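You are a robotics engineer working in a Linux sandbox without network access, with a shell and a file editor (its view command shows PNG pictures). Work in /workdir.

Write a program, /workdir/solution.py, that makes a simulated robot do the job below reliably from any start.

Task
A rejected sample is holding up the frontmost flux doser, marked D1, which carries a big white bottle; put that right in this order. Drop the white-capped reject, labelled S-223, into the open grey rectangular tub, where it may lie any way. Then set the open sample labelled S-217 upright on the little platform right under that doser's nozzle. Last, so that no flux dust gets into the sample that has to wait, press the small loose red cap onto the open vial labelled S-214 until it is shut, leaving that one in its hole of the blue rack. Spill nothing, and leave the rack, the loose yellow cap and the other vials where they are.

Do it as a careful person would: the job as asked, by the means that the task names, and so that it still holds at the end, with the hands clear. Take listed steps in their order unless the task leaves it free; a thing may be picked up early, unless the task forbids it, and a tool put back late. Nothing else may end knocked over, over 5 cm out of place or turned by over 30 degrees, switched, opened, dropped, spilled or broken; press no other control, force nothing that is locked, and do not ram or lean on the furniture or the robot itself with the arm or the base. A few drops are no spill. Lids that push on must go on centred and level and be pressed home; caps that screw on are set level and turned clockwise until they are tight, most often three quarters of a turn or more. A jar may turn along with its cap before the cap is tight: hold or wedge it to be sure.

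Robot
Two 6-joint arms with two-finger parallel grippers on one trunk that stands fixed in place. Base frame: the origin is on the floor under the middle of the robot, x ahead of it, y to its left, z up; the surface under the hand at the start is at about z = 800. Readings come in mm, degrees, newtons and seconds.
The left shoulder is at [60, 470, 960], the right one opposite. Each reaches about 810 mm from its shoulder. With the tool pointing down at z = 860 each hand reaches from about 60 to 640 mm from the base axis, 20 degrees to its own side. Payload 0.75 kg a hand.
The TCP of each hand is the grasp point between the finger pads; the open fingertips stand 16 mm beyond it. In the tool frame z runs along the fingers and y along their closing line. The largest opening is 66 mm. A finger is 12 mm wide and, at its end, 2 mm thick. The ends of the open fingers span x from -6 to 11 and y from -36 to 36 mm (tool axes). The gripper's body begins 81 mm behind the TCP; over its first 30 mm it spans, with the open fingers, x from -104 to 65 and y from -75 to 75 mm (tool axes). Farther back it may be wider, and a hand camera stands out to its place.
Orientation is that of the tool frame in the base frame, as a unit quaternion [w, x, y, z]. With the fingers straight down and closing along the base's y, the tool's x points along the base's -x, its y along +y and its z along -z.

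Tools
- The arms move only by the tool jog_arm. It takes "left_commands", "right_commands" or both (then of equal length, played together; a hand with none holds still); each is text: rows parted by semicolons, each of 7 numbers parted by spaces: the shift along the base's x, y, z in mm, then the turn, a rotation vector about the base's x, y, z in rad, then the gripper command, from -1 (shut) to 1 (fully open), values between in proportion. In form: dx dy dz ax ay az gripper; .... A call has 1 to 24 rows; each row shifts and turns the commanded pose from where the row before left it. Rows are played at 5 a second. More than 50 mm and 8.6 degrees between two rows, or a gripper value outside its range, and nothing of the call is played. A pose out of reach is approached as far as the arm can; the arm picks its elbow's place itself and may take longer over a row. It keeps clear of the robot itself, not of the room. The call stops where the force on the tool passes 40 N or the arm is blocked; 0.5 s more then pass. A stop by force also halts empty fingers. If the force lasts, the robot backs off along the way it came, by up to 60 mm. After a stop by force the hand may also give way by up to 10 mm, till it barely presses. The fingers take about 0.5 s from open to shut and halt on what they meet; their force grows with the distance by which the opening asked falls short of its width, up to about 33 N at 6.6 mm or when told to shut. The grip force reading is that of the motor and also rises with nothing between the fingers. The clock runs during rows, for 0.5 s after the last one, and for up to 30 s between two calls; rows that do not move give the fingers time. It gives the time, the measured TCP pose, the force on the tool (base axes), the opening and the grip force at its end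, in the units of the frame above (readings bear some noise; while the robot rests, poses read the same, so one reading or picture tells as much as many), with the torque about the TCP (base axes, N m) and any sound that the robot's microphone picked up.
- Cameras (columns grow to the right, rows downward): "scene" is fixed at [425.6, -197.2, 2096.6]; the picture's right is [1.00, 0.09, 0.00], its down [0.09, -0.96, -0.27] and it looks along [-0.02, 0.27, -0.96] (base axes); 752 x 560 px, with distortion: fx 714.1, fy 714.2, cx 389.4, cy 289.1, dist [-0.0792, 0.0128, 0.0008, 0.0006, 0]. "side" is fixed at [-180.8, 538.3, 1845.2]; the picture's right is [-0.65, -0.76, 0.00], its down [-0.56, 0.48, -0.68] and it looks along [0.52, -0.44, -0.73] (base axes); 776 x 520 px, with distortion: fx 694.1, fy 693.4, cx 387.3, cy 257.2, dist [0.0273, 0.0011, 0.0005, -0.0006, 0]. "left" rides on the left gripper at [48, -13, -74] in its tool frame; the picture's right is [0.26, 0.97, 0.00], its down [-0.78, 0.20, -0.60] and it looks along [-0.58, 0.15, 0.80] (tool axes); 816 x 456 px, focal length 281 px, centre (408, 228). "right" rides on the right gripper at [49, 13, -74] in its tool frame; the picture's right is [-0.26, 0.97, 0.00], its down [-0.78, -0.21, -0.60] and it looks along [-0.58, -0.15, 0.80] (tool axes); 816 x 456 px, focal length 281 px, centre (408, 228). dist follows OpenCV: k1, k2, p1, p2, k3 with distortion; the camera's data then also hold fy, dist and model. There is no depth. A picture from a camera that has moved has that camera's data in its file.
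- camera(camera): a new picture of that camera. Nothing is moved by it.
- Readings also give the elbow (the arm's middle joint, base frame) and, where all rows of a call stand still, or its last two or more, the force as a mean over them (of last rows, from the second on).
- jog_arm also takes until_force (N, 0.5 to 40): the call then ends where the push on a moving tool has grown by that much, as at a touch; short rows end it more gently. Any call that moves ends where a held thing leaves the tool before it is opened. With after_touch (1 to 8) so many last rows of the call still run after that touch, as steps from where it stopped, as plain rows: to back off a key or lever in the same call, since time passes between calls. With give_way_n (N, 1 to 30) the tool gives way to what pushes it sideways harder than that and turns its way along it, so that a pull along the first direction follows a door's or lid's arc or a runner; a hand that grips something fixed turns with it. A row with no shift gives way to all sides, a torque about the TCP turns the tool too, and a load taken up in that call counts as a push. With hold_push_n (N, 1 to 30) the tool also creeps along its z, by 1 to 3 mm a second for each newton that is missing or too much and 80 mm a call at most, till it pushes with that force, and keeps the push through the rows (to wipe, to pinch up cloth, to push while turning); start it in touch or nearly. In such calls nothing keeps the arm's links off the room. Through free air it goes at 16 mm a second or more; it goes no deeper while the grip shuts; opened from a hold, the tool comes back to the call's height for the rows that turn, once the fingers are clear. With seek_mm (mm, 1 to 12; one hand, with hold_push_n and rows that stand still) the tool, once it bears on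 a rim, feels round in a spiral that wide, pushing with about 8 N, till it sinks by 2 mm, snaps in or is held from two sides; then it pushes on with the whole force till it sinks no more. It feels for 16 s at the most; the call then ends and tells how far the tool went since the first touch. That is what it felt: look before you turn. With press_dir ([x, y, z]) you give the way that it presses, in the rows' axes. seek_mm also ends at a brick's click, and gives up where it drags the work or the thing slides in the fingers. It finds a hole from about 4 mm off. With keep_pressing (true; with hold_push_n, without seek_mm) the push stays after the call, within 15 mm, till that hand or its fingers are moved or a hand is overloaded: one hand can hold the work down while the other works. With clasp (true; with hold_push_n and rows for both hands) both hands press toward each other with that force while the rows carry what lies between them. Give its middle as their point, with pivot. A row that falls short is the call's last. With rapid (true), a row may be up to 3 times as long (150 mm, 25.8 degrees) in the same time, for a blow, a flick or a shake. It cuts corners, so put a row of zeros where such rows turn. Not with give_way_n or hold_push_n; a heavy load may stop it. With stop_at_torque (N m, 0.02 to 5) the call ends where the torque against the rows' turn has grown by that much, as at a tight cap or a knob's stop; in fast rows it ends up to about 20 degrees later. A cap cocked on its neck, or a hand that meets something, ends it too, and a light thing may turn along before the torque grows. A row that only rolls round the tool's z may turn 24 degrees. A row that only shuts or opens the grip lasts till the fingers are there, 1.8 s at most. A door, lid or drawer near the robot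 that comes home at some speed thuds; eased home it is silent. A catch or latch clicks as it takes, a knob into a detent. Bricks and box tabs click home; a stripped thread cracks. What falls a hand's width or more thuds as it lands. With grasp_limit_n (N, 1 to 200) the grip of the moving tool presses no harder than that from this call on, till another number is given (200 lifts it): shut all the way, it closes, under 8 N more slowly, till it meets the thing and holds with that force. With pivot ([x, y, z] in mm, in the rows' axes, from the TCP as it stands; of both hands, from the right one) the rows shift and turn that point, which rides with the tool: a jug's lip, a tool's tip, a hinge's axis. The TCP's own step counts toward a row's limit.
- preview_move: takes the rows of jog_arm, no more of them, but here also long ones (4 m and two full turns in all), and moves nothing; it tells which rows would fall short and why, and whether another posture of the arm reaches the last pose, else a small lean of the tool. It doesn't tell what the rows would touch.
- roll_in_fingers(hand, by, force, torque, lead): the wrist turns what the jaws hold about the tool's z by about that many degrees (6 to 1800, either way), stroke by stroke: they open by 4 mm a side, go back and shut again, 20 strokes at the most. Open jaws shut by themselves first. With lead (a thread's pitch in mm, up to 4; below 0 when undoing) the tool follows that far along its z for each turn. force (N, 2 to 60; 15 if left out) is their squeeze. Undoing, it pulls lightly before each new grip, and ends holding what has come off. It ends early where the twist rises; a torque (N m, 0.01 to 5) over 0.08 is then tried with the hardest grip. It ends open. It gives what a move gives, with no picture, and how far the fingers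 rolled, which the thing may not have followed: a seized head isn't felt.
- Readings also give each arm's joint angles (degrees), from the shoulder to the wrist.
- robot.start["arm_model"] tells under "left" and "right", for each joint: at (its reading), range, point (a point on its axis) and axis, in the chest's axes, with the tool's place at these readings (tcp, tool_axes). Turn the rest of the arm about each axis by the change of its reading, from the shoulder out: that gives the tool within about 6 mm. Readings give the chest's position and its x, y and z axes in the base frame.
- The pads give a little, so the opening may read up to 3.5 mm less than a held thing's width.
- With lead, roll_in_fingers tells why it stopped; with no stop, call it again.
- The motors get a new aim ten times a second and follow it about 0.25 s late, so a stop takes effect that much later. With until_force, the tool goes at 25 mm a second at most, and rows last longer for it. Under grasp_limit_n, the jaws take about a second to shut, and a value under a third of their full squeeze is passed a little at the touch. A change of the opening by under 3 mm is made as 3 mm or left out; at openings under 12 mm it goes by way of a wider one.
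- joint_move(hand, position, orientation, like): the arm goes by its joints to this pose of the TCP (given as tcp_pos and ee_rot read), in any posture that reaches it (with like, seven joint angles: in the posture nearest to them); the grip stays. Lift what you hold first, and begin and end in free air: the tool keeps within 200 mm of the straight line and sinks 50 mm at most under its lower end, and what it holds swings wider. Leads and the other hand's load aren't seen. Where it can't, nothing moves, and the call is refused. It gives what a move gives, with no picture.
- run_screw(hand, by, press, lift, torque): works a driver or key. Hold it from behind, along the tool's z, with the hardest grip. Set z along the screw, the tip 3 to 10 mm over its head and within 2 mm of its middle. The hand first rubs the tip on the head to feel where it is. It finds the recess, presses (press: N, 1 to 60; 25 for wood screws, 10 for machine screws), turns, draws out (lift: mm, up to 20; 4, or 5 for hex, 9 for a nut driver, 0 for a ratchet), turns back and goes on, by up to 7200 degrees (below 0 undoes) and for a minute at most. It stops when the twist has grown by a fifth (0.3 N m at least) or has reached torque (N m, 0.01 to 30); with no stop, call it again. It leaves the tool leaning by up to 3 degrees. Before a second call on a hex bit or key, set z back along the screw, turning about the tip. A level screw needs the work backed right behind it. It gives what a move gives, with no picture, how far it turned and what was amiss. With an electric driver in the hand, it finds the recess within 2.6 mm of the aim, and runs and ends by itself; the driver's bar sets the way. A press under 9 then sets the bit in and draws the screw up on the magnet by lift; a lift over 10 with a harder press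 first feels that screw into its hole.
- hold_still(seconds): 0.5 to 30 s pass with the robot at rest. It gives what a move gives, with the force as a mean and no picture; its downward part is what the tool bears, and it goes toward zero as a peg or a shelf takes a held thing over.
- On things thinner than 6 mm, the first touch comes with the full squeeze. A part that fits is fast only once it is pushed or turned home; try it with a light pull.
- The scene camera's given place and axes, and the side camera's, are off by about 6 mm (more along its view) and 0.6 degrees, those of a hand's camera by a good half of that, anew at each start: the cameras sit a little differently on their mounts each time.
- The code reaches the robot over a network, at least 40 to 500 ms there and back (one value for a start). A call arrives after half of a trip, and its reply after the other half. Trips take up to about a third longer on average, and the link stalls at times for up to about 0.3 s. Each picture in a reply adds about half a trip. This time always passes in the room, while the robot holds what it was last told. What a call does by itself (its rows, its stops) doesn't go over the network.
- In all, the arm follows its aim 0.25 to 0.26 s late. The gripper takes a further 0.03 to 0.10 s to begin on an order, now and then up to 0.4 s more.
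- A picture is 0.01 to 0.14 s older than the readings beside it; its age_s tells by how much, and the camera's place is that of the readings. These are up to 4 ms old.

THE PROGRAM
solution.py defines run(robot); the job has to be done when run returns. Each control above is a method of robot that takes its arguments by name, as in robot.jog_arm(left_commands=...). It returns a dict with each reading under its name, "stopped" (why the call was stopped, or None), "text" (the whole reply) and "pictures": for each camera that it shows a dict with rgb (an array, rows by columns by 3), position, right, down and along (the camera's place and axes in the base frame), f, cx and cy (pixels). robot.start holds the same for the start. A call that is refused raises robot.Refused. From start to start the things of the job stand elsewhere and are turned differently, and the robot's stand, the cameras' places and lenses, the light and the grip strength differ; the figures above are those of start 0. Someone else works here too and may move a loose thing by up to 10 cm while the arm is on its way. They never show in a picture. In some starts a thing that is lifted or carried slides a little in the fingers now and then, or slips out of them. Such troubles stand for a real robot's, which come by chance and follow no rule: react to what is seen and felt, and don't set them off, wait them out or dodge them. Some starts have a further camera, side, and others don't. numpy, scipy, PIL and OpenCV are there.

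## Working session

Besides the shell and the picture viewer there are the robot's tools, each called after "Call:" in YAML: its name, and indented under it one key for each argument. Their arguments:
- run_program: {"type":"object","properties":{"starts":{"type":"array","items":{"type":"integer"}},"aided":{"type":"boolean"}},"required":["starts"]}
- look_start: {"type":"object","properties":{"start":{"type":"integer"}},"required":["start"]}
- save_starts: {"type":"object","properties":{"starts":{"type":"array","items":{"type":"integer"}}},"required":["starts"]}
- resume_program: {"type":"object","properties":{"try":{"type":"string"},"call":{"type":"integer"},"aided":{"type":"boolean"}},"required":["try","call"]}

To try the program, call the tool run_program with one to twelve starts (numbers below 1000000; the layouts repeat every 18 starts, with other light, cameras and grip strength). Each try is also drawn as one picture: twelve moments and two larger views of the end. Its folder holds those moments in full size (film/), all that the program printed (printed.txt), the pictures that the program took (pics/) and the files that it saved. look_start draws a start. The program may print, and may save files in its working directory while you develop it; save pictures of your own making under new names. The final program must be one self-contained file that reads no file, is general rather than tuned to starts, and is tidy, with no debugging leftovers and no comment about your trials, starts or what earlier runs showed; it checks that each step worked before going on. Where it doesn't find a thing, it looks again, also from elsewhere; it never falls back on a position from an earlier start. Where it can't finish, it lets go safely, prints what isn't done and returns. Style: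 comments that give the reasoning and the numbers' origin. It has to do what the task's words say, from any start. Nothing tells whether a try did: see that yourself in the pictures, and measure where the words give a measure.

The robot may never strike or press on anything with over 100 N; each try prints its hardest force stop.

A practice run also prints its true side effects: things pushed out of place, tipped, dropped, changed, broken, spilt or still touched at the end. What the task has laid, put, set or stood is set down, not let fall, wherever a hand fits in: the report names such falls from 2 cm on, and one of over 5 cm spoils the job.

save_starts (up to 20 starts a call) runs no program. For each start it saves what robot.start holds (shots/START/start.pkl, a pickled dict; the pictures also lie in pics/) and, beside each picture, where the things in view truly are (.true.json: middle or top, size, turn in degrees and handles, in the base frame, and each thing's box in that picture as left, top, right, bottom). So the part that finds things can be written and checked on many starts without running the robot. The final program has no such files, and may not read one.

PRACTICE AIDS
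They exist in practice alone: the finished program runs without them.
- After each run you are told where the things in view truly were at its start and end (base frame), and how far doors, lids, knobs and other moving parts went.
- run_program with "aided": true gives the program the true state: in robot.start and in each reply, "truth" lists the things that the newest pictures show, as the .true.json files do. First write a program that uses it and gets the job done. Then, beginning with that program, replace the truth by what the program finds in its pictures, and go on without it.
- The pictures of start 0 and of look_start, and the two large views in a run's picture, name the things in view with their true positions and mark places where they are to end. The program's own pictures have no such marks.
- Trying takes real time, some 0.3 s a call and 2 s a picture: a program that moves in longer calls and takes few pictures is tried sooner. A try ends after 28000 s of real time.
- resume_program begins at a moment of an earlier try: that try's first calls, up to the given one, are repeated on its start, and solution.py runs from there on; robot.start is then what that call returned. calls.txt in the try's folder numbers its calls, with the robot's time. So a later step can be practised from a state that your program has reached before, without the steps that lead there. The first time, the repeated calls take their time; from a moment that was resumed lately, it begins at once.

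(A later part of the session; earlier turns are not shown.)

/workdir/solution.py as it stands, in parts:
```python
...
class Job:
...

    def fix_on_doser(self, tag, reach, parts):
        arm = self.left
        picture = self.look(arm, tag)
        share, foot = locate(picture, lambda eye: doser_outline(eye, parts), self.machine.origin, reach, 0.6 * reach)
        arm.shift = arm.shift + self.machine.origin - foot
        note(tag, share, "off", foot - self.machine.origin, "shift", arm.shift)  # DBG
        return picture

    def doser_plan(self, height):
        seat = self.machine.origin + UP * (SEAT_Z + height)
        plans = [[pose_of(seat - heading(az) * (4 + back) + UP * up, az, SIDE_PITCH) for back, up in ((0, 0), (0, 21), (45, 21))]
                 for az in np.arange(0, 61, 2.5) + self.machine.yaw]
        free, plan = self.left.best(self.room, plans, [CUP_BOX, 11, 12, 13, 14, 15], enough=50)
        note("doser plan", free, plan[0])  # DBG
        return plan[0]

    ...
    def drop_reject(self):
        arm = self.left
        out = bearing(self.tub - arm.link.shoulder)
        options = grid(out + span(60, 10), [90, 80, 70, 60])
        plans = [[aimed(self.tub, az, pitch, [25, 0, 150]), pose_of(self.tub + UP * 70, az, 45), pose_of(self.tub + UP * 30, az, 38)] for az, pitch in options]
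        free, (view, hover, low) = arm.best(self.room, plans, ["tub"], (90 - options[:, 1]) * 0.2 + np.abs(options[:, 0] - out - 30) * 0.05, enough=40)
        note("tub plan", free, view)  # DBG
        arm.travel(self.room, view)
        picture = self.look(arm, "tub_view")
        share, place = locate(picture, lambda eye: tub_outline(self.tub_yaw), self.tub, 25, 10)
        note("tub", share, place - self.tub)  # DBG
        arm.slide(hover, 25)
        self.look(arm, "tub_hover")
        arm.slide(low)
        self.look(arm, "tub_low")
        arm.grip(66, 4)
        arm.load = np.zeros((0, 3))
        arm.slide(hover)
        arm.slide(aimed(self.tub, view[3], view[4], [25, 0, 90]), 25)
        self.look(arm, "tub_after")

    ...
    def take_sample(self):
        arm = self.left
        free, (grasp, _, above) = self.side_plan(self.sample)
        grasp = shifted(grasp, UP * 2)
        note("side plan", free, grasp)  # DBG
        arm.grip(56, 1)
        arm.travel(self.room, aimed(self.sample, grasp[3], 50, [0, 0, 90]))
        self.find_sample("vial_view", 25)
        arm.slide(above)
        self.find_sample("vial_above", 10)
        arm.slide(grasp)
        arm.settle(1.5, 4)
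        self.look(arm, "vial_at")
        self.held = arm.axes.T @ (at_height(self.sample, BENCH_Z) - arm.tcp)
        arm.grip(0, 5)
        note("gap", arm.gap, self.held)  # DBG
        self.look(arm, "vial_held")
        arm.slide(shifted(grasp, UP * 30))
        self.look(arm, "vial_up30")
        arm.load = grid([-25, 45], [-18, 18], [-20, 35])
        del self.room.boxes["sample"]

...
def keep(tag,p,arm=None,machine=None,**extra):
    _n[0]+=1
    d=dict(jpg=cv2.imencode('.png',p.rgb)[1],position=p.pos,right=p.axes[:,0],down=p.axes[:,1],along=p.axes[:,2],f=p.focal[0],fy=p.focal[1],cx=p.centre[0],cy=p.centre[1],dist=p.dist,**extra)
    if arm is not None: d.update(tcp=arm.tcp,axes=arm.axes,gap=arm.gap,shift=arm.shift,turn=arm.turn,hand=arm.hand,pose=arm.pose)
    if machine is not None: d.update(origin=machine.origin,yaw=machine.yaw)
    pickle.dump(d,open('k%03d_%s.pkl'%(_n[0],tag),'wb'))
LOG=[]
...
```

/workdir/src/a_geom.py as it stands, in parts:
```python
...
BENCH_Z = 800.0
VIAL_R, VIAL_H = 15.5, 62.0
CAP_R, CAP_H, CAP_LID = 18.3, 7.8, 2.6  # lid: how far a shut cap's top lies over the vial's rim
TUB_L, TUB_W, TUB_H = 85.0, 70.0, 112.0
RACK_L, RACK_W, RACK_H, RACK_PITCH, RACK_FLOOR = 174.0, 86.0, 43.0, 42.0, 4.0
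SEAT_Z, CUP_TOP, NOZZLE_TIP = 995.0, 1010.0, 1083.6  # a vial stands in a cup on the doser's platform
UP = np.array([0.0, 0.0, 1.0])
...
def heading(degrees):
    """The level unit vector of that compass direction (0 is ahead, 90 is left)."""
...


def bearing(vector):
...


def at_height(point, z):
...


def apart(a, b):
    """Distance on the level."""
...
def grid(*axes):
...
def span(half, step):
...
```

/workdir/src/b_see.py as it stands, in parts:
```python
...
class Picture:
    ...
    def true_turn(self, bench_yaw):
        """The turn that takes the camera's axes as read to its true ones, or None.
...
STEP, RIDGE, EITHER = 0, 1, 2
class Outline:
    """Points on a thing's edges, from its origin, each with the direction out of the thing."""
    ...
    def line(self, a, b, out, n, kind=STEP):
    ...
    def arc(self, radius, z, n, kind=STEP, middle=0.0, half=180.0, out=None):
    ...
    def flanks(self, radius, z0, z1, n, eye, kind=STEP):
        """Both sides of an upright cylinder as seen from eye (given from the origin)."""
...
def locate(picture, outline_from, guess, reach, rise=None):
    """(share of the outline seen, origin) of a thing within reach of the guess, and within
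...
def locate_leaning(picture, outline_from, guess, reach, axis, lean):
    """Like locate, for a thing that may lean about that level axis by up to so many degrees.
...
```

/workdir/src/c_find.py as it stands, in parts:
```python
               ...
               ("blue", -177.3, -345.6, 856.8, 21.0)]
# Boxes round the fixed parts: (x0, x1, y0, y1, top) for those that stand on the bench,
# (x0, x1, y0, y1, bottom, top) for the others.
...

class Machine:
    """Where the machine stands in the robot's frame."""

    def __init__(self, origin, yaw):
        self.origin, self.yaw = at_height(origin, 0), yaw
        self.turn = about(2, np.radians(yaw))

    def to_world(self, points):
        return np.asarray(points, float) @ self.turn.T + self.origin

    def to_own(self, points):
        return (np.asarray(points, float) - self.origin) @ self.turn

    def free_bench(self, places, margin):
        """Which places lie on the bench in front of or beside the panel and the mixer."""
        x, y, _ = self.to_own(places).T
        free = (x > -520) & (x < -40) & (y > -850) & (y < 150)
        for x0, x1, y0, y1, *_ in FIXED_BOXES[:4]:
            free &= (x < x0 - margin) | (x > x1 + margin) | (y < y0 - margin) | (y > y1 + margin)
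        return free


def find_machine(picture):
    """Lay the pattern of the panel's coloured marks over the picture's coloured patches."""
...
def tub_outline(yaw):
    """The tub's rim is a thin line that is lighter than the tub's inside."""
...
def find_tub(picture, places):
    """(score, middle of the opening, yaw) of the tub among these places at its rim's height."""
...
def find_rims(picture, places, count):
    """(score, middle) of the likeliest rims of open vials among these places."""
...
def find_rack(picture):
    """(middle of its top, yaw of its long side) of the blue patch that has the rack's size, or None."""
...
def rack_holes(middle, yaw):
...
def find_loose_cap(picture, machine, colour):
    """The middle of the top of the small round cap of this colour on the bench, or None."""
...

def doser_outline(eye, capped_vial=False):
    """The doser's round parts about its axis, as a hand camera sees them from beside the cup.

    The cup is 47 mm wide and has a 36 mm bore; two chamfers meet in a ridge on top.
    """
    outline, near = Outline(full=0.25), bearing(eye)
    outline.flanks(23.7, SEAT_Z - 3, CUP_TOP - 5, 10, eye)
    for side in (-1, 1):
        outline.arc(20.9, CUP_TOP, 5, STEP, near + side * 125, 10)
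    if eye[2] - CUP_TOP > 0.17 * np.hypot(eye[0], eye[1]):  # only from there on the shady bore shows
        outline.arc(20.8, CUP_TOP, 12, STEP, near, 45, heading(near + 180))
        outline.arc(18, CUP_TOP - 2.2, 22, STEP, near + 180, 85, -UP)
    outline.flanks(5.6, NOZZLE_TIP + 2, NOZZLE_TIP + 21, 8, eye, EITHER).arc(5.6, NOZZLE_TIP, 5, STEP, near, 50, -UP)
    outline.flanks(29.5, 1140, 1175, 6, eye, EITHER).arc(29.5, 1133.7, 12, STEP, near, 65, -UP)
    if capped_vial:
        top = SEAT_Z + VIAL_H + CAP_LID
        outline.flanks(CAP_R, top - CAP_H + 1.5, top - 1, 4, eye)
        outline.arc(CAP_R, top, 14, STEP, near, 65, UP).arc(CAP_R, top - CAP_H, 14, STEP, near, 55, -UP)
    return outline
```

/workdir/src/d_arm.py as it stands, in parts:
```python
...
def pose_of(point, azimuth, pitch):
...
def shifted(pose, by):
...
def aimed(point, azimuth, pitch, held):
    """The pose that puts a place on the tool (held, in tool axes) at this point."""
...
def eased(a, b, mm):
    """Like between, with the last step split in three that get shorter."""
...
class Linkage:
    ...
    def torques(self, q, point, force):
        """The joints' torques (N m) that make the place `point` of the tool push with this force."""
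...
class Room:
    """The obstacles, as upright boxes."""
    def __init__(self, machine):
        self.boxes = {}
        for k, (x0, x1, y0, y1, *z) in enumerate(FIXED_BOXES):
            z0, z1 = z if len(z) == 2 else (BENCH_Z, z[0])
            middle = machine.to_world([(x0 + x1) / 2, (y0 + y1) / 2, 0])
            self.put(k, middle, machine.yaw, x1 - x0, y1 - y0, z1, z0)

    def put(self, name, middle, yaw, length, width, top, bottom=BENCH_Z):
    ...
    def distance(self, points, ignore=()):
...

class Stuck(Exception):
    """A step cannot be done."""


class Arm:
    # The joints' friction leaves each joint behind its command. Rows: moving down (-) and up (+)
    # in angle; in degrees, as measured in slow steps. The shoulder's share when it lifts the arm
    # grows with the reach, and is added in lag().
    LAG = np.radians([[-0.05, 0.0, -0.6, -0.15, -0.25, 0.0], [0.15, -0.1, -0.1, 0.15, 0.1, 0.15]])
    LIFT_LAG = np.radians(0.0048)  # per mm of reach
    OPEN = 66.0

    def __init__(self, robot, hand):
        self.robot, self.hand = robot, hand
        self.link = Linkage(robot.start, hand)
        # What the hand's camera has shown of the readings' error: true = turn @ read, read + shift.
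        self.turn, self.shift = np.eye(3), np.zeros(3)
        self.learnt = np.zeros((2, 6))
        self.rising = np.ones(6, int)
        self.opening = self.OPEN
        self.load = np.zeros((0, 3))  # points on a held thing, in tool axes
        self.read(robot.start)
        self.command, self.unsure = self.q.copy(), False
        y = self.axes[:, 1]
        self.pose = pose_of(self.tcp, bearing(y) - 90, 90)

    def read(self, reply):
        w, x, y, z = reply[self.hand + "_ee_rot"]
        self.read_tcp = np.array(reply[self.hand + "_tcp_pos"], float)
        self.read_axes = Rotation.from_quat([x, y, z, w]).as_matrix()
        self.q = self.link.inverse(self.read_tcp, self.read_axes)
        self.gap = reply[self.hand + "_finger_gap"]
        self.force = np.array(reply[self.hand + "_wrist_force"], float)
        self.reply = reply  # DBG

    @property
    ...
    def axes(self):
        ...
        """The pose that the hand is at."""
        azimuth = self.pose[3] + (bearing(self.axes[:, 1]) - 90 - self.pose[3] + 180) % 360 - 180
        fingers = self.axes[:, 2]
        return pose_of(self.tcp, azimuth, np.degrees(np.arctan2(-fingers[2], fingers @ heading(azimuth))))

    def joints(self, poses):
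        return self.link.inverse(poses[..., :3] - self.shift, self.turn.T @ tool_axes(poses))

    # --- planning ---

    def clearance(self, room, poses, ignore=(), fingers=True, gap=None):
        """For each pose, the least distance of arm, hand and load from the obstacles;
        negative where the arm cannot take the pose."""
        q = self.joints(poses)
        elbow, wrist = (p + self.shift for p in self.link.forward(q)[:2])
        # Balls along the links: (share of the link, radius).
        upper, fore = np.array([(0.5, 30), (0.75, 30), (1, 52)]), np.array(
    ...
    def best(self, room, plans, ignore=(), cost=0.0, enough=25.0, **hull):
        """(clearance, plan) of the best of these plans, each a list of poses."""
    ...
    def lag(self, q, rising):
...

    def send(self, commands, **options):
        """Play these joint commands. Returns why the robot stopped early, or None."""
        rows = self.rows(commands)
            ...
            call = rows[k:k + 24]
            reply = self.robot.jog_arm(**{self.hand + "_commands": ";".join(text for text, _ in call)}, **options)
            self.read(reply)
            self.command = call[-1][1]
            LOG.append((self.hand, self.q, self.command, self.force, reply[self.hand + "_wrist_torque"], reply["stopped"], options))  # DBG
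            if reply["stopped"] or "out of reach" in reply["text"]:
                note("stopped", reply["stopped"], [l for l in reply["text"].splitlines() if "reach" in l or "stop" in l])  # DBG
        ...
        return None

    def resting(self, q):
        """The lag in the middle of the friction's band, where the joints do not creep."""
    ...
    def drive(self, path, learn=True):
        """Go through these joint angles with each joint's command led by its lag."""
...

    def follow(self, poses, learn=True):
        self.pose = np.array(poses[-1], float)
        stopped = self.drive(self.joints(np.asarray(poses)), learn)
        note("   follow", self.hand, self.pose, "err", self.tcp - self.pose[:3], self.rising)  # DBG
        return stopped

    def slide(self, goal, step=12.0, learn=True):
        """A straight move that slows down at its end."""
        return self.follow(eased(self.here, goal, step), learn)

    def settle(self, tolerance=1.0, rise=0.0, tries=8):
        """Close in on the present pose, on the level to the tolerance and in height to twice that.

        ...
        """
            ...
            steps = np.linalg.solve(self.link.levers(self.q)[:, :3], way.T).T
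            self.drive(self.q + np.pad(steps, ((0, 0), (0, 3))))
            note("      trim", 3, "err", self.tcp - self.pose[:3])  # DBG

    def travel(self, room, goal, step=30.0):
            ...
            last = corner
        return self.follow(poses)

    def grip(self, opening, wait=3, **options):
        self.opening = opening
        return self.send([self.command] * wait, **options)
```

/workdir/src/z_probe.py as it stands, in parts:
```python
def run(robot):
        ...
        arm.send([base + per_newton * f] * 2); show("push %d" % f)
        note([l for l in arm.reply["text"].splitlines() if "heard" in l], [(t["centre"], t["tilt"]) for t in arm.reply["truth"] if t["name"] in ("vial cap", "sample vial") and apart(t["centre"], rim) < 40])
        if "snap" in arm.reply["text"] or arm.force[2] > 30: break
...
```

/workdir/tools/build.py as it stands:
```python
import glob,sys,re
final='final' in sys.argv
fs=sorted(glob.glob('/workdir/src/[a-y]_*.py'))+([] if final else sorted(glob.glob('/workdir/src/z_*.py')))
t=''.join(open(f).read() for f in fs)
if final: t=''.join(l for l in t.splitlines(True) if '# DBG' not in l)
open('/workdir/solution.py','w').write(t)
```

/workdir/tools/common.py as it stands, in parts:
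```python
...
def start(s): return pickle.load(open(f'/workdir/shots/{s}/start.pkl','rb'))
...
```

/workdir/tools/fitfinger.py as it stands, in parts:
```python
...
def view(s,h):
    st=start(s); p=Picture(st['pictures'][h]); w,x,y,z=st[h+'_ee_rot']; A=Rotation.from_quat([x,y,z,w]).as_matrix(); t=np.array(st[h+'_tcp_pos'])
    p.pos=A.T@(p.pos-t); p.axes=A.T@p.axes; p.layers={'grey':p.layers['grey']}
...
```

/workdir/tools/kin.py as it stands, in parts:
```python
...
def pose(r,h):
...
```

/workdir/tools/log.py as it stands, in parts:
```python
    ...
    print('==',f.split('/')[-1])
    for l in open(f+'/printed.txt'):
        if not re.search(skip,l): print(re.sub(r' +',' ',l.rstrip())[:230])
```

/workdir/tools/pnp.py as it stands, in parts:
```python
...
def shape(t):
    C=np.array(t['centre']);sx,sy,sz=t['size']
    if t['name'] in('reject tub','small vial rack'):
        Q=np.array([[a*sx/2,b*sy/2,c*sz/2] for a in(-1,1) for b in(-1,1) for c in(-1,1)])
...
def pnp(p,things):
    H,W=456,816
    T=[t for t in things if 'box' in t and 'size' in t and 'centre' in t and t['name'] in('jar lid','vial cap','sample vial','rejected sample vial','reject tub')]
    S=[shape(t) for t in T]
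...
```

View /workdir/view/a.png

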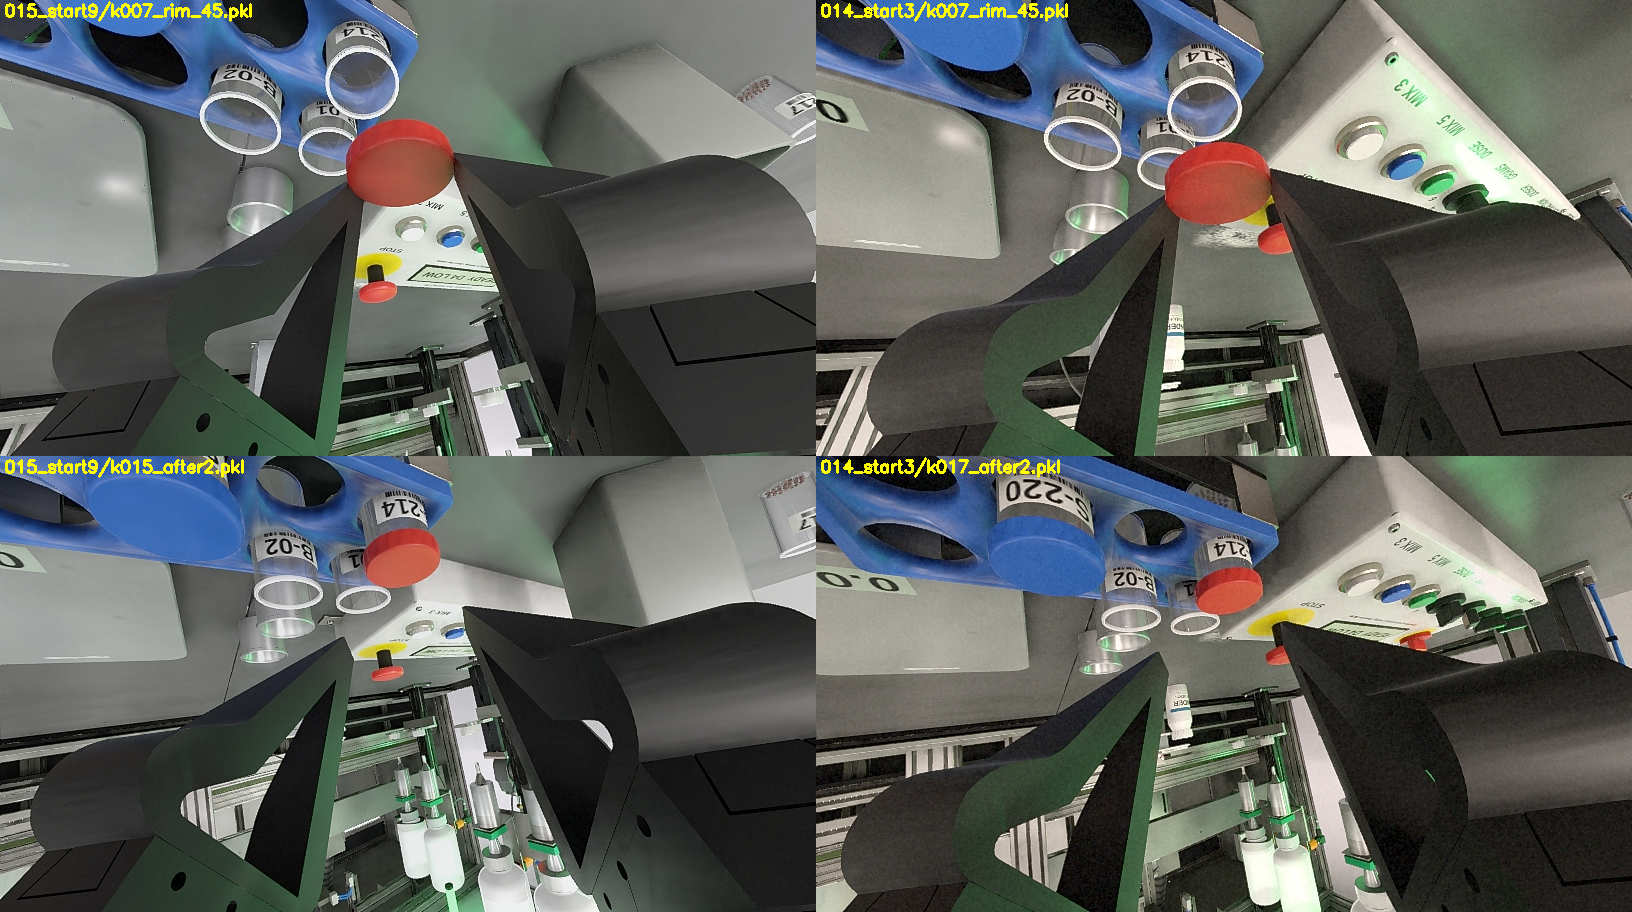

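```bash
cd /workdir && mv src/z_probe.py old/z_probe_cap.py && cp src/e_job.py old/e_job_proto.py && python3 - <<'E'
import re
s=open('src/c_find.py').read()
a=s.index('# Boxes round the fixed parts'); b=s.index('class Machine')
s=s[:a]+'''# Boxes round the fixed parts: (x0, x1, y0, y1, bottom, top).
FIXED_BOXES = {
    "panel": (-222, -56, -428, -70, 800, 853),
    "reset box": (-222, -150, -72, -15, 800, 853),
    "knobs": (-205, -72, -412, -22, 800, 884),
    "mixer foot": (-262, -160, 45, 175, 800, 811),
    "mixer column": (-262, -182, 66, 160, 800, 1100),
    "mixer plate": (-267, -178, 55, 170, 1090, 1108),
    "mixer head": (-272, -192, 69, 150, 1108, 1260),
    "mixer clamp": (-285, -192, 125, 235, 1108, 1290),
    "dust hood": (-275, -178, 80, 470, 1290, 1700),
    "jars": (-176, -116, -825, -680, 800, 866),
    "doser column": (30, 190, 40, 130, 800, 1500),
    "platform": (-29, 25, -28, 75, 975, 1012),
    "barrel": (-22, 22, -22, 22, 1132, 1235),  # it is round: three boxes make up its section
    "barrel front": (-29, 29, -12, 12, 1132, 1235),
    "barrel side": (-12, 12, -29, 29, 1132, 1235),
    "doser block": (-38, 38, -38, 60, 1232, 1300),
    "bottle": (-75, 75, -75, 75, 1300, 1650),
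    "second doser": (75, 160, -40, 75, 975, 1650),
    "hood": (-70, 1200, -1500, 600, 1480, 1900),
}
# The hand has to pass these by a few millimetres; the pitch of its grasp sees to that.
DOSER_PARTS = ("platform", "barrel", "barrel front", "barrel side", "doser block", "bottle")


'''+s[b:]
s=s.replace('''        for x0, x1, y0, y1, *_ in FIXED_BOXES[:4]:
            free &= (x < x0 - margin) | (x > x1 + margin) | (y < y0 - margin) | (y > y1 + margin)
        return free
''','''        for x0, x1, y0, y1, bottom, _ in FIXED_BOXES.values():
            if bottom == BENCH_Z:
                free &= (x < x0 - margin) | (x > x1 + margin) | (y < y0 - margin) | (y > y1 + margin)
        return free

    def bench_places(self, step, height, margin):
        """A grid of places at this height over the free bench."""
        places = self.to_world(grid(np.arange(-520, -40, step), np.arange(-850, 150, step), [BENCH_Z + height]))
        return places[self.free_bench(places, margin)]

    def adopt(self, picture):
        """Correct a camera's place by the panel, if it shows, so that all cameras agree."""
        seen = find_machine(picture)
        if seen:
            picture.pos = self.to_world(seen.to_own(picture.pos))
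            picture.axes = self.turn @ seen.turn.T @ picture.axes
        return picture
''')
a=s.index('def doser_outline')
s=s[:a]+'''def white_cap_outline(eye, top=0.0):
    """The reject's cap seen from the side, from the middle of its top (or from that far under it)."""
    near = bearing(eye)
    outline = Outline(full=0.25).flanks(CAP_R, top - CAP_H + 1.5, top - 1, 4, eye)
    return outline.arc(CAP_R, top, 14, STEP, near, 65, UP).arc(CAP_R, top - CAP_H, 14, STEP, near, 55, -UP)


def doser_outline(eye, with_reject=False):
    """The doser's round parts about its axis, as a hand camera sees them from beside the cup.

    The cup is 47 mm wide and has a 36 mm bore; two chamfers meet in a ridge on top.
    """
    near = bearing(eye)
    outline = white_cap_outline(eye, SEAT_Z + VIAL_H + CAP_LID) if with_reject else Outline(full=0.25)
    outline.flanks(23.7, SEAT_Z - 3, CUP_TOP - 5, 10, eye)
    for side in (-1, 1):
        outline.arc(20.9, CUP_TOP, 5, STEP, near + side * 125, 10)
    if eye[2] - CUP_TOP > 0.17 * np.hypot(eye[0], eye[1]):  # only from there on the shady bore shows
        outline.arc(20.8, CUP_TOP, 12, STEP, near, 45, heading(near + 180))
        outline.arc(18, CUP_TOP - 2.2, 22, STEP, near + 180, 85, -UP)
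    outline.flanks(5.6, NOZZLE_TIP + 2, NOZZLE_TIP + 21, 8, eye, EITHER).arc(5.6, NOZZLE_TIP, 5, STEP, near, 50, -UP)
    return outline.flanks(29.5, 1140, 1175, 6, eye, EITHER).arc(29.5, 1133.7, 12, STEP, near, 65, -UP)


def finger_outline(gap):
    """The edges of both fingertips that the hand's own camera sees, in tool axes."""
    outline = Outline(full=0.2)
    for side in (-1, 1):
        for a, b, out, n in (((8.4, 3.8, 15), (14, 15, -12), (1, 0, 0), 12), ((6.9, 0, 16), (-0.1, 0, 16), (0, 0, 1), 6),
                             ((-1.6, 0, 14), (-15.9, 4, -25), (-1, 0, 0), 14)):
            outline.line(*((x, side * (gap / 2 + y), z) for x, y, z in (a, b)), out, n, EITHER)
    return outline
'''
open('src/c_find.py','w').write(s)

s=open('src/d_arm.py').read()
s=s.replace('''        for k, (x0, x1, y0, y1, *z) in enumerate(FIXED_BOXES):
            z0, z1 = z if len(z) == 2 else (BENCH_Z, z[0])
            middle = machine.to_world([(x0 + x1) / 2, (y0 + y1) / 2, 0])
            self.put(k, middle, machine.yaw, x1 - x0, y1 - y0, z1, z0)
''','''        for name, (x0, x1, y0, y1, bottom, top) in FIXED_BOXES.items():
            middle = machine.to_world([(x0 + x1) / 2, (y0 + y1) / 2, 0])
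            self.put(name, middle, machine.yaw, x1 - x0, y1 - y0, top, bottom)
''')
s=s.replace('''class Stuck(Exception):
    """A step cannot be done."""
''','''class Again(Exception):
    """Something is not as expected: back off, look round anew and try the step again."""


class Stuck(Exception):
    """A step cannot be done."""
''')
s=s.replace('''        self.load = np.zeros((0, 3))  # points on a held thing, in tool axes
        self.read(robot.start)
        self.command, self.unsure = self.q.copy(), False
        y = self.axes[:, 1]
        self.pose = pose_of(self.tcp, bearing(y) - 90, 90)
''','''        self.load = np.zeros((0, 3))  # points on a held thing, in tool axes
        self.way_out = []  # poses that lead back into free air
        self.mounts = []  # the camera's errors of place, as pictures of the fingers have shown them
        self.read(robot.start)
        self.command, self.unsure = self.q.copy(), False
        self.pose = pose_of(self.tcp, bearing(self.axes[:, 1]) - 90, 90)
        self.gauge_camera(robot.start["pictures"][hand])
''')
s=s.replace('''        self.reply = reply  # DBG
''','''        self.text = reply["text"]
        self.reply = reply  # DBG
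''')
s=s.replace('''    # --- planning ---
''','''    def in_room(self, place):
        return self.tcp + self.axes @ place

    def in_hand(self, point):
        return self.axes.T @ (point - self.tcp)

    # --- seeing ---

    def gauge_camera(self, data):
        """The camera sits some millimetres off its given place: the open fingers show how."""
        if self.gap > 45 and len(self.mounts) < 7:
            picture = Picture(data)
            picture.pos, picture.axes = self.read_axes.T @ (picture.pos - self.read_tcp), self.read_axes.T @ picture.axes
            share, offset = locate(picture, lambda eye: finger_outline(self.gap), np.zeros(3), 10)
            note("    fingers", self.hand, share, offset)  # DBG
            if share > 0.8:
                self.mounts.append(offset)

    def look(self, bench_yaw):
        """A picture from this hand, with the camera's true place and axes."""
        data = self.robot.camera(camera=self.hand)["pictures"][self.hand]
        self.gauge_camera(data)
        picture = Picture(data)
        turn = picture.true_turn(bench_yaw)
        if turn is not None:
            self.turn = turn
        mount = np.median(self.mounts, 0) if self.mounts else 0
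        picture.pos = self.in_room(self.read_axes.T @ (picture.pos - self.read_tcp) - mount)
        picture.axes = self.turn @ picture.axes
        note("    turn", None if turn is None else np.degrees(Rotation.from_matrix(turn).as_rotvec()))  # DBG
        keep(picture, self, bench_yaw)  # DBG
        return picture

    def fix(self, picture, by):
        """The picture showed a thing of known place so far off: the hand is the other way."""
        self.shift, picture.pos = self.shift - by, picture.pos - by
        note("    fix", by, "shift", self.shift)  # DBG

    # --- planning ---
''')
s=s.replace('''    def follow(self, poses, learn=True):
        self.pose = np.array(poses[-1], float)
        stopped = self.drive(self.joints(np.asarray(poses)), learn)
        note("   follow", self.hand, self.pose, "err", self.tcp - self.pose[:3], self.rising)  # DBG
        return stopped

    def slide(self, goal, step=12.0, learn=True):
        """A straight move that slows down at its end."""
        return self.follow(eased(self.here, goal, step), learn)
''','''    def follow(self, poses, touch=False):
        """Go through these poses. Unless a touch is intended, a stop means that something is amiss."""
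        self.pose = np.array(poses[-1], float)
        stopped = self.drive(self.joints(np.asarray(poses)), learn=not touch)
        note("    follow", self.hand, self.pose, "err", self.tcp - self.pose[:3], "F", self.force, "gap", self.gap)  # DBG
        if stopped and not touch:
            raise Again(stopped)

    def slide(self, goal, step=12.0, touch=False):
        """A straight move that slows down at its end."""
        self.follow(eased(self.here, goal, step), touch)
''')
s=s.replace('''            self.drive(self.q + np.pad(steps, ((0, 0), (0, 3))))
''','''            stopped = self.drive(self.q + np.pad(steps, ((0, 0), (0, 3))))
            if stopped:
                raise Again(stopped)
''')
s=s.replace('''        return self.follow(poses)

    def grip(self, opening, wait=3, **options):
        self.opening = opening
        return self.send([self.command] * wait, **options)
''','''        self.follow(poses)

    def relax(self):
        """Take off what the command presses beyond a touch; the joints' friction keeps the hand there."""
        self.send([self.q + self.resting(self.q)] * 2)

    def press(self, place, most):
        """Push this place of the tool straight down, harder step by step, till something snaps or the
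        force reads `most`. Returns whether it snapped.

        The joints give like springs, the wrist most, so a command that just lies lower would also
        skid sideways. Each joint is led by the torque that the push asks of it instead.
        """
        base, spot, sideways = self.q + self.resting(self.q), self.in_room(place), np.zeros(3)
        for newtons in range(8, 57, 4):
            lead = self.link.torques(self.q, place, sideways - UP * newtons) / self.STIFFNESS
            stopped = self.send([base + lead] * 2)
            sideways -= 0.8 * at_height(self.in_room(place) - spot, 0)  # newtons per mm of drift
            note("    press", newtons, "F", self.force, "drift", self.in_room(place) - spot, "snap" in self.text, truly(self, "vial cap", spot))  # DBG
            if "snap" in self.text or stopped or self.force[2] > most:
                break
        snapped = "snap" in self.text
        self.relax()
        return snapped or "snap" in self.text

    def grip(self, opening, wait=3):
        self.opening = opening
        if opening:
            self.load = np.zeros((0, 3))
        self.send([self.command] * wait)

    def holds(self, width):
        """Whether the shut fingers stand apart by this width; their pads give by up to 3.5 mm."""
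        return self.opening == 0 and width - 5 < self.gap < width + 2
''')
s=s.replace('''    OPEN = 66.0
''','''    STIFFNESS = np.array([170, 170, 330, 100, 110, 100])  # N m per rad, from pushes on the bench
    OPEN = 66.0
''')
s=s.replace("            LOG.append((self.hand, self.q, self.command, self.force, reply[self.hand + \"_wrist_torque\"], reply[\"stopped\"], options))  # DBG\n","            trace(self, reply)  # DBG\n")
s=s.replace("def send(self, commands, **options):","def send(self, commands):").replace("for text, _ in call)}, **options)","for text, _ in call)})")
open('src/d_arm.py','w').write(s)
E
cat > src/z_debug.py <<'E'


import pickle, sys
np.set_printoptions(precision=1, suppress=True, linewidth=220)
_n = [0, 0.0, {}, 0]
def note(*a):
    with open('notes.txt', 'a') as f:
        print("%3.0f" % _n[1], *[("%.2f" % x) if isinstance(x, float) else x for x in a], file=f)
def keep(p, arm=None, yaw=None):
    _n[0] += 1
    f = sys._getframe(1); names = []
    while f and len(names) < 8:
        names.append(f.f_code.co_name); f = f.f_back
    tag = [n for n in names if n not in ('look', 'fix_on_doser', 'views', 'sight')][0]
    d = dict(jpg=cv2.imencode('.png', p.rgb)[1], position=p.pos, right=p.axes[:, 0], down=p.axes[:, 1], along=p.axes[:, 2], f=p.focal[0], fy=p.focal[1], cx=p.centre[0], cy=p.centre[1], dist=p.dist, yaw=yaw)
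    if arm is not None: d.update(tcp=arm.tcp, axes=arm.axes, gap=arm.gap, shift=arm.shift, turn=arm.turn, hand=arm.hand, pose=arm.pose, truth=arm.reply.get('truth'))
    pickle.dump(d, open('k%03d_%s.pkl' % (_n[0], tag), 'wb'))
    note('  picture', _n[0], tag)
def truly(arm, name, near):
    T = [t for t in arm.reply.get('truth') or [] if t['name'] == name]
    if T:
        t = min(T, key=lambda t: apart(t['centre'], near))
        return name, t['centre'], t['tilt']
    return ''
def trace(arm, reply):
    _n[1] = reply['time_s']; _n[3] += 1
    for l in reply['text'].splitlines():
        if 'heard' in l: note('  !!', l)
    for t in reply.get('truth') or []:
        if t['name'] in ('reject tub', 'small vial rack', 'rejected sample vial'):
            old = _n[2].get(t['name'])
            if old is not None and np.linalg.norm(np.subtract(old, t['centre'])) > 3 and not (t['name'][:8] == 'rejected' and arm.opening == 0): note('  truth moved', t['name'], old, t['centre'], t['tilt'])
            _n[2][t['name']] = t['centre']
E
cat > src/e_job.py <<'E'


# ---------------------------------------------------------------------------
# The job
# ---------------------------------------------------------------------------
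SIDE_PITCH = 25.0  # the steepest at which the hand still passes under the doser's barrel
CAP_PITCH = 65.0  # steep enough for the hand's camera to clear the bench and the rack's vials
FINGERTIP = np.array([4.5, 0.0, 16.0])  # the middle of the fingers' ends, in tool axes
PARKING = {"left": (230, 520, 1150), "right": (230, -520, 1150)}  # beside the bench, out of the cameras' way
ATTEMPTS = 6


def vial_hull(foot, axis):
    """Points round a held vial, from its foot and axis in tool axes."""
    across = np.cross(axis, [0, 1, 0])
    return foot + grid([-CAP_R, CAP_R], [-CAP_R, CAP_R], [0, 32, 65]) @ np.array([across, (0, 1, 0), axis])


class Job:
    def __init__(self, robot):
        self.robot = robot
        self.left, self.right = Arm(robot, "left"), Arm(robot, "right")
        self.machine = find_machine(Picture(robot.start["pictures"]["scene"]))
        self.room = Room(self.machine)
        self.tub = self.tub_yaw = self.sample = self.cap = self.waiting = None
        self.foot = self.axis = self.cap_top = None  # of the things held, in tool axes

    # --- looking round ---

    def look(self, arm):
        return arm.look(self.machine.yaw)

    def park(self, arm):
        while arm.way_out:
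            arm.slide(arm.way_out.pop(), 8)
        parked = pose_of(PARKING[arm.hand], 0, 90)
        if np.abs(arm.here - parked).max() > 15:
            arm.travel(self.room, parked)

    def views(self):
        """Pictures of the bench: from the fixed cameras first, then from the hands held over it."""
        for camera in ("scene", "side"):
            if camera in self.robot.start["pictures"]:
                picture = Picture(self.robot.camera(camera=camera)["pictures"][camera])
                keep(picture)  # DBG
                yield picture

    def survey(self, *needed):
        """Find the loose things anew, with both arms out of the way."""
        self.park(self.left)
        self.park(self.right)
        spotters = {"tub": self.spot_tub, "S-217": self.spot_sample, "red cap": self.spot_cap, "S-214": self.spot_waiting}
        for picture in self.views():
            self.machine.adopt(picture)
            spotters = {name: spot for name, spot in spotters.items() if not spot(picture)}
            note("survey: missing", list(spotters), "tub", self.tub, self.tub_yaw, "sample", self.sample, "cap", self.cap, "waiting", self.waiting)  # DBG
            missing = [name for name in needed if name in spotters]
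            if not missing:
                return
        raise Stuck("cannot find " + " and ".join(missing))

    def place_tub(self, middle, yaw):
        self.tub, self.tub_yaw = at_height(middle, BENCH_Z + TUB_H), yaw
        self.room.put("tub", middle, yaw, TUB_L, TUB_W, BENCH_Z + TUB_H)

    def spot_tub(self, picture):
        score, middle, yaw = find_tub(picture, self.machine.bench_places(3, TUB_H, 25))
        if score > 0.65:
            self.place_tub(middle, yaw)
        return score > 0.65

    def spot_sample(self, picture):
        """S-217 is the one open vial that stands on the bench itself."""
        places = self.machine.bench_places(2, VIAL_H, 10)
        if "rack" in self.room.boxes:
            places = places[self.room.distance(places - UP * 30, [n for n in self.room.boxes if n != "rack"]) > 10]
        score, rim = find_rims(picture, places[self.machine.to_own(places)[:, 1] > -435], 1)[0]
        if score > 0.65:
            self.sample = rim
            self.room.put("sample", rim, 0, 2 * VIAL_R, 2 * VIAL_R, BENCH_Z + VIAL_H)
        return score > 0.65

    def spot_cap(self, picture):
        self.cap = find_loose_cap(picture, self.machine, "red")
        return self.cap is not None

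    def spot_waiting(self, picture):
        """The samples stand in the rack's front row, and S-214 is the open one; behind are the blanks."""
        rack = find_rack(picture)
        if rack is None:
            return False
        self.room.put("rack", *rack, RACK_L, RACK_W, BENCH_Z + RACK_FLOOR + VIAL_H + CAP_LID)
        holes = rack_holes(*rack)
        front = holes[np.argsort(self.machine.to_own(holes)[:, 0])[:4]]
        places = front[:, None] + grid(span(6, 1.5), span(6, 1.5), [RACK_FLOOR + VIAL_H - RACK_H])
        score, rim = find_rims(picture, places.reshape(-1, 3), 1)[0]
        if score > 0.65:
            self.waiting = rim
        return score > 0.65

    def sight(self, arm, outline_from, place, reach, least, name, picture=None):
        """Fix the hand's position on a thing that should be at this place."""
        picture = picture or self.look(arm)
        share, found = locate(picture, outline_from, place, reach, min(reach, 18))
        note("  sight", name, share, found - place)  # DBG
        if share < least or np.linalg.norm(found - place) > reach + 3:
            raise Again("%s is not where it was" % name)
        arm.fix(picture, found - place)
        return picture

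    # --- at the doser ---

    def fix_on_doser(self, reach, least, with_reject=False):
        return self.sight(self.left, lambda eye: doser_outline(eye, with_reject), self.machine.origin, reach, least, "D1")

    def doser_azimuth(self, height):
        """The direction from which the arm has most room to reach a vial in the cup at this height."""
        seat = self.machine.origin + UP * (SEAT_Z + height)
        plans = [[pose_of(seat - heading(azimuth) * back + UP * up, azimuth, SIDE_PITCH) for back, up in ((4, 0), (4, 21), (50, 21))]
                 for azimuth in np.arange(0, 61, 2.5) + self.machine.yaw]
        free, plan = self.left.best(self.room, plans, DOSER_PARTS, enough=50, fingers=False)
        note("doser plan", free, plan[0])  # DBG
        if free < 5:
            raise Stuck("D1 is out of reach")
        return plan[0, 3]

    def gauge_vial(self, picture, outline_from, height):
        """Measure how the vial sits in the fingers, by its cap or rim at this height over its foot."""
        arm = self.left
        expected, across = arm.in_room(self.foot + self.axis * height), arm.axes[:, 1]
        share, top, turn = locate_leaning(picture, outline_from, expected, 12, across, 15)
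        axis = arm.axes.T @ turn[:, 2]
        foot = arm.in_hand(top) - axis * height
        note("  gauge", share, "top", arm.in_hand(top) - arm.in_hand(expected), "foot", foot - self.foot, "lean", float(np.degrees(np.arcsin(np.cross(self.axis, axis)[1]))), "foot z", float(arm.in_room(foot)[2]))  # DBG
        return share, foot, axis

    # --- step 1: the reject ---

    def take_reject(self):
        arm, origin = self.left, self.machine.origin
        arm.grip(arm.OPEN, 1)
        # The readings may be 40 mm off at first, so begin with a look from well clear.
        views = [[pose_of(origin + UP * 1055 - heading(azimuth) * 130, azimuth, SIDE_PITCH)] for azimuth in range(10, 70, 5)]
        arm.travel(self.room, arm.best(self.room, views, enough=60)[1][0])
        self.fix_on_doser(50, 0.55, True)
        self.right.shift = arm.shift.copy()  # much of this is the scene camera's error
        azimuth = self.doser_azimuth(40)
        grasp = pose_of(origin + UP * (SEAT_Z + 40) - heading(azimuth) * 4, azimuth, SIDE_PITCH)
        outside = shifted(grasp, -heading(azimuth) * 50)
        arm.travel(self.room, outside)
        self.fix_on_doser(12, 0.4, True)
        arm.way_out = [outside]
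        arm.slide(grasp)
        self.fix_on_doser(8, 0.25, True)
        arm.settle(1.5)
        self.foot, self.axis = arm.in_hand(origin + UP * SEAT_Z) * [1, 0, 1], arm.axes.T @ UP
        arm.grip(0, 5)
        if not arm.holds(2 * VIAL_R):
            raise Again("the fingers missed S-223")
        # The cup is 15 mm deep, and the nozzle is 24 mm over the cap.
        arm.slide(shifted(arm.here, UP * 20), 6)
        picture = self.fix_on_doser(8, 0.2)
        self.gauge_vial(picture, white_cap_outline, VIAL_H + CAP_LID)
        note(truly(arm, "rejected sample vial", origin))  # DBG
        arm.way_out = []
        arm.slide(shifted(arm.pose, -heading(azimuth) * 50), 8)
        arm.load = vial_hull(self.foot, self.axis)

    def drop_reject(self):
        arm = self.left
        outward = bearing(self.tub - arm.link.shoulder)
        options = grid(outward + span(60, 10), [90, 80, 70, 60])

        def plan(azimuth, pitch):
            """A view with the tub beside the vial in the picture, then down to the opening."""
            return [aimed(self.tub, azimuth, pitch, [0, 105, 150]), pose_of(self.tub + UP * 75, azimuth, 45),
                    pose_of(self.tub + UP * 30, azimuth, 38)]

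        awkward = (90 - options[:, 1]) * 0.2 + np.abs(options[:, 0] - outward - 30) * 0.05
        free, (view, hover, low) = arm.best(self.room, [plan(*o) for o in options], ["tub"], awkward, enough=40)
        note("tub plan", free, view)  # DBG
        arm.travel(self.room, view)
        self.sight(arm, lambda eye: tub_outline(self.tub_yaw), self.tub, 25, 0.3, "the tub")
        arm.slide(hover, 25)
        arm.way_out = [hover]
        arm.slide(low)
        picture = self.look(arm)
        note("  low", locate(picture, lambda eye: tub_outline(self.tub_yaw), self.tub, 10), self.tub)  # DBG
        self.gauge_vial(picture, white_cap_outline, VIAL_H + CAP_LID)
        arm.grip(arm.OPEN, 4)
        arm.slide(arm.way_out.pop())
        arm.slide(aimed(self.tub, view[3], 75, [48, -13, 25]), 25)
        self.look(arm)

    def remove_reject(self):
        self.survey("tub")
        if not self.left.holds(2 * VIAL_R):
            self.take_reject()
        self.drop_reject()

    # --- step 2: S-217 ---

    def vial_plans(self, rim, pitch):
        """For each direction: the grasp 14 mm under the rim, and two poses over it."""
        return [[pose_of(rim + UP * (up - 14) - heading(azimuth) * 4 * (pitch < 45), azimuth, pitch) for up in (0, 25, 55)]
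                for azimuth in np.arange(-90, 100, 5)]

    def take_sample(self, plan):
        arm = self.left
        grasp, _, above = plan
        arm.grip(56, 1)
        arm.travel(self.room, aimed(self.sample, grasp[3], max(grasp[4], 50), [0, 0, 90]))
        picture = self.sight(arm, rim_outline, self.sample, 25, 0.6, "S-217")
        note("  tub seen", *(lambda r: (r[0], r[1] - self.tub))(locate(picture, lambda eye: tub_outline(self.tub_yaw), self.tub, 20)))  # DBG
        arm.slide(above)
        self.sight(arm, rim_outline, self.sample, 10, 0.4, "S-217")
        arm.way_out = [above]
        arm.slide(grasp)
        arm.settle(1.5, 4)
        self.foot, self.axis = arm.in_hand(at_height(self.sample, BENCH_Z)) * [1, 0, 1], arm.axes.T @ UP
        self.gauge_vial(self.look(arm), rim_outline, VIAL_H)
        arm.grip(0, 5)
        if not arm.holds(2 * VIAL_R):
            raise Again("the fingers missed S-217")
        arm.slide(shifted(grasp, UP * 30))
        arm.way_out = []
        arm.load = vial_hull(self.foot, self.axis)
        del self.room.boxes["sample"]

    def move_sample_aside(self):
        """Stand S-217 on a free spot, with a grasp from above, where the side grasp has room."""
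        arm = self.left
        for pitch in (90, 75, 60, 45):
            plans = self.vial_plans(self.sample, pitch)
            outward = np.abs(np.array(plans)[:, 0, 3] - bearing(self.sample - arm.link.shoulder))
            free, plan = arm.best(self.room, plans, ["sample", "bench"], 0.02 * outward, gap=56)
            if free > 15:
                break
        spots = self.machine.to_world(grid(np.arange(-440, -279, 40), np.arange(-320, 41, 40), [BENCH_Z + VIAL_H]))
        spots = spots[self.room.distance(spots - UP * 30, ["sample"]) > 50]
        if self.cap is not None:
            spots = spots[np.linalg.norm((spots - self.cap)[:, :2], axis=1) > 90]
        for spot in spots[np.argsort(np.linalg.norm(spots - self.sample, axis=1))]:
            room_to_set, setting = arm.best(self.room, self.vial_plans(spot, pitch), ["sample", "bench"], 0.02 * outward, gap=56)
            if room_to_set > 24 and arm.best(self.room, self.vial_plans(spot, SIDE_PITCH), ["sample", "bench"], enough=45, gap=56)[0] > 40:
                break
        else:
            raise Stuck("there is no room to take S-217 from the side")
        note("aside", free, plan[0], "to", setting[0])  # DBG
        self.take_sample(plan)
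        arm.travel(self.room, setting[1])
        arm.way_out = [setting[2]]
        arm.slide(shifted(setting[0], -UP * 6), 3, touch=True)
        arm.relax()
        arm.grip(56, 4)

    def seat_sample(self):
        arm, origin = self.left, self.machine.origin
        azimuth = self.doser_azimuth(48)

        def over_seat(height, back=0.0):
            pitch = np.degrees(np.arctan2(-self.axis[2], -self.axis[0]))
            return aimed(origin + UP * (SEAT_Z + height) - heading(azimuth) * back, azimuth, pitch, self.foot)

        arm.travel(self.room, over_seat(21, 70))
        self.gauge_vial(self.fix_on_doser(25, 0.35), rim_outline, VIAL_H)
        arm.slide(over_seat(21, 45))
        self.gauge_vial(self.fix_on_doser(8, 0.3), rim_outline, VIAL_H)
        arm.way_out = [arm.pose]
        arm.slide(over_seat(21), 8)
        self.gauge_vial(self.fix_on_doser(8, 0.2), rim_outline, VIAL_H)
        arm.settle(1.2)
        note(truly(arm, "sample vial", origin))  # DBG
        arm.slide(over_seat(-4), 4, touch=True)
        self.gauge_vial(self.fix_on_doser(8, 0.15), rim_outline, VIAL_H)
        note(truly(arm, "sample vial", origin))  # DBG
        arm.relax()
        arm.grip(50, 4)
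        arm.way_out = []
        arm.slide(over_seat(4, 55))
        picture = self.fix_on_doser(10, 0.3)
        note("  seated", *(lambda r: (r[0], r[1] - origin))(locate(picture, rim_outline, origin + UP * (SEAT_Z + VIAL_H), 10)))  # DBG

    def set_sample(self):
        arm = self.left
        while not arm.holds(2 * VIAL_R):
            self.survey("tub", "S-217")
            free, plan = arm.best(self.room, self.vial_plans(self.sample, SIDE_PITCH), ["sample", "bench"], enough=35, gap=56)
            note("side plan", free, plan[0])  # DBG
            if free > 18:
                self.take_sample(plan)
            else:
                self.move_sample_aside()
        self.seat_sample()

    # --- step 3: the cap ---

    def take_cap(self):
        arm = self.right
        options = grid(np.arange(-60, 91, 5), [CAP_PITCH, 78, 90])
        plans = [[aimed(at_height(self.cap, BENCH_Z + up), azimuth, pitch, FINGERTIP) for up in (2, 22, 70)] for azimuth, pitch in options]
        awkward = np.abs(options[:, 0] - bearing(self.cap - arm.link.shoulder)) * 0.05 + (options[:, 1] - CAP_PITCH) * 2
        free, (grasp, hover, view) = arm.best(self.room, plans, ["bench"], awkward, gap=56)
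        note("cap plan", free, grasp)  # DBG
        arm.grip(56, 1)
        arm.travel(self.room, view)
        self.sight(arm, cap_outline, self.cap, 30, 0.7, "the red cap")
        arm.slide(hover)
        self.sight(arm, cap_outline, self.cap, 8, 0.7, "the red cap")
        arm.way_out = [view]
        arm.slide(shifted(grasp, UP * 5), 6)
        arm.settle(1.2)
        arm.slide(shifted(grasp, -UP * 4), 4, touch=True)
        arm.send([arm.q + 0.3 * arm.resting(arm.q) + 0.7 * arm.lag(arm.q, np.array([1, 0, 0, 1, 0, 1])) * [0, 1, 1, 0, 1, 0]] * 2)
        self.sight(arm, cap_outline, self.cap, 8, 0.7, "the red cap")
        self.cap_top, self.cap_axis = arm.in_hand(self.cap) * [1, 0, 1], arm.axes.T @ UP
        note("  cap in hand", self.cap_top, "F", arm.force)  # DBG
        arm.grip(44, 2)
        arm.grip(0, 4)
        if not arm.holds(2 * CAP_R):
            raise Again("the fingers missed the cap")
        arm.slide(hover)
        arm.way_out = []

    def press_cap(self):
        arm, rim = self.right, self.waiting
        pitch = np.degrees(np.arctan2(-self.cap_axis[2], -self.cap_axis[0]))

        def over_rim(height, azimuth):
            return aimed(rim + UP * (CAP_H + height), azimuth, pitch, self.cap_top)

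        # Diagonally to the rack's rows the fingers pass between the neighbouring vials.
        options = self.machine.yaw + np.array([45, 35, 55, 25, 0, -45, 90])
        free, plan = arm.best(self.room, [[over_rim(h, a) for h in (45, -8)] for a in options], ["rack"], np.arange(len(options)) * 2, gap=46)
        azimuth = plan[0, 3]
        note("rack plan", free, plan[1])  # DBG
        arm.travel(self.room, over_rim(45, azimuth))
        self.sight(arm, rim_outline, rim, 18, 0.6, "S-214")
        arm.way_out = [arm.pose]
        arm.slide(over_rim(25, azimuth), 6)
        picture = self.sight(arm, rim_outline, rim, 6, 0.4, "S-214")
        share, top, turn = locate_leaning(picture, cap_outline, arm.in_room(self.cap_top), 6, arm.axes[:, 1], 10)
        note("  cap gauge", share, arm.in_hand(top) - self.cap_top, np.degrees(Rotation.from_matrix(turn).as_rotvec()), truly(arm, "vial cap", rim))  # DBG
        if share > 0.6:
            self.cap_top[1] = arm.in_hand(top)[1]
        arm.slide(over_rim(5, azimuth), 6)
        arm.settle(0.8)
        note(truly(arm, "vial cap", rim), truly(arm, "sample vial", rim))  # DBG
        arm.slide(over_rim(-8, azimuth), 3, touch=True)
        snapped = arm.press(self.cap_top, 33)
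        arm.grip(44, 4)
        arm.slide(arm.way_out.pop())
        share, top = locate(self.look(arm), cap_outline, rim + UP * CAP_LID, 12)
        note("  shut?", snapped, share, top - rim - UP * CAP_LID)  # DBG
        if not snapped:
            raise Stuck("the cap did not snap on")

    def shut_waiting(self):
        if self.right.holds(2 * CAP_R):
            self.survey("S-214")
        else:
            self.survey("S-214", "red cap")
            self.take_cap()
        self.press_cap()

    # --- the whole ---

    def attempt(self, step):
        for _ in range(ATTEMPTS):
            try:
                return step()
            except Again as trouble:
                reason = str(trouble)
                note("AGAIN", reason, self.left.gap, self.right.gap)  # DBG
                for arm, width in ((self.left, 2 * VIAL_R), (self.right, 2 * CAP_R)):
                    if arm.opening == 0 and not arm.holds(width):
                        self.look(arm)  # DBG
                        arm.grip(56)
        raise Stuck(reason)


def run(robot):
    job = Job(robot)
    steps = [("drop S-223 into the tub", job.remove_reject), ("set S-217 under D1's nozzle", job.set_sample),
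             ("shut S-214 with the red cap", job.shut_waiting)]
    try:
        while steps:
            job.attempt(steps[0][1])
            del steps[0]
        print("Done.")
    except Stuck as trouble:
        print("Stopped: %s. Not done: %s." % (trouble, "; ".join(name for name, _ in steps)))
    job.park(job.left)
    job.park(job.right)
E
sed -i "s#open(f+'/printed.txt')#open(f+'/notes.txt')#; s#^skip=.*#skip=sys.argv[2] if len(sys.argv)>2 else r'^ *\\\\d+     '#" tools/log.py; cat tools/log.py; python3 tools/build.py && python3 -c "import solution"
```

```text
import sys,glob,re
n=sys.argv[1] if len(sys.argv)>1 else '1'
fs=sorted(glob.glob('/workdir/runs/*'))
fs=fs[-int(n):] if n.isdigit() and len(n)<3 else [f for f in fs if f.split('/')[-1].startswith(n)]
skip=sys.argv[2] if len(sys.argv)>2 else r'^ *\d+     '
for f in fs:
    print('==',f.split('/')[-1])
    for l in open(f+'/notes.txt'):
        if not re.search(skip,l): print(re.sub(r' +',' ',l.rstrip())[:230])
```

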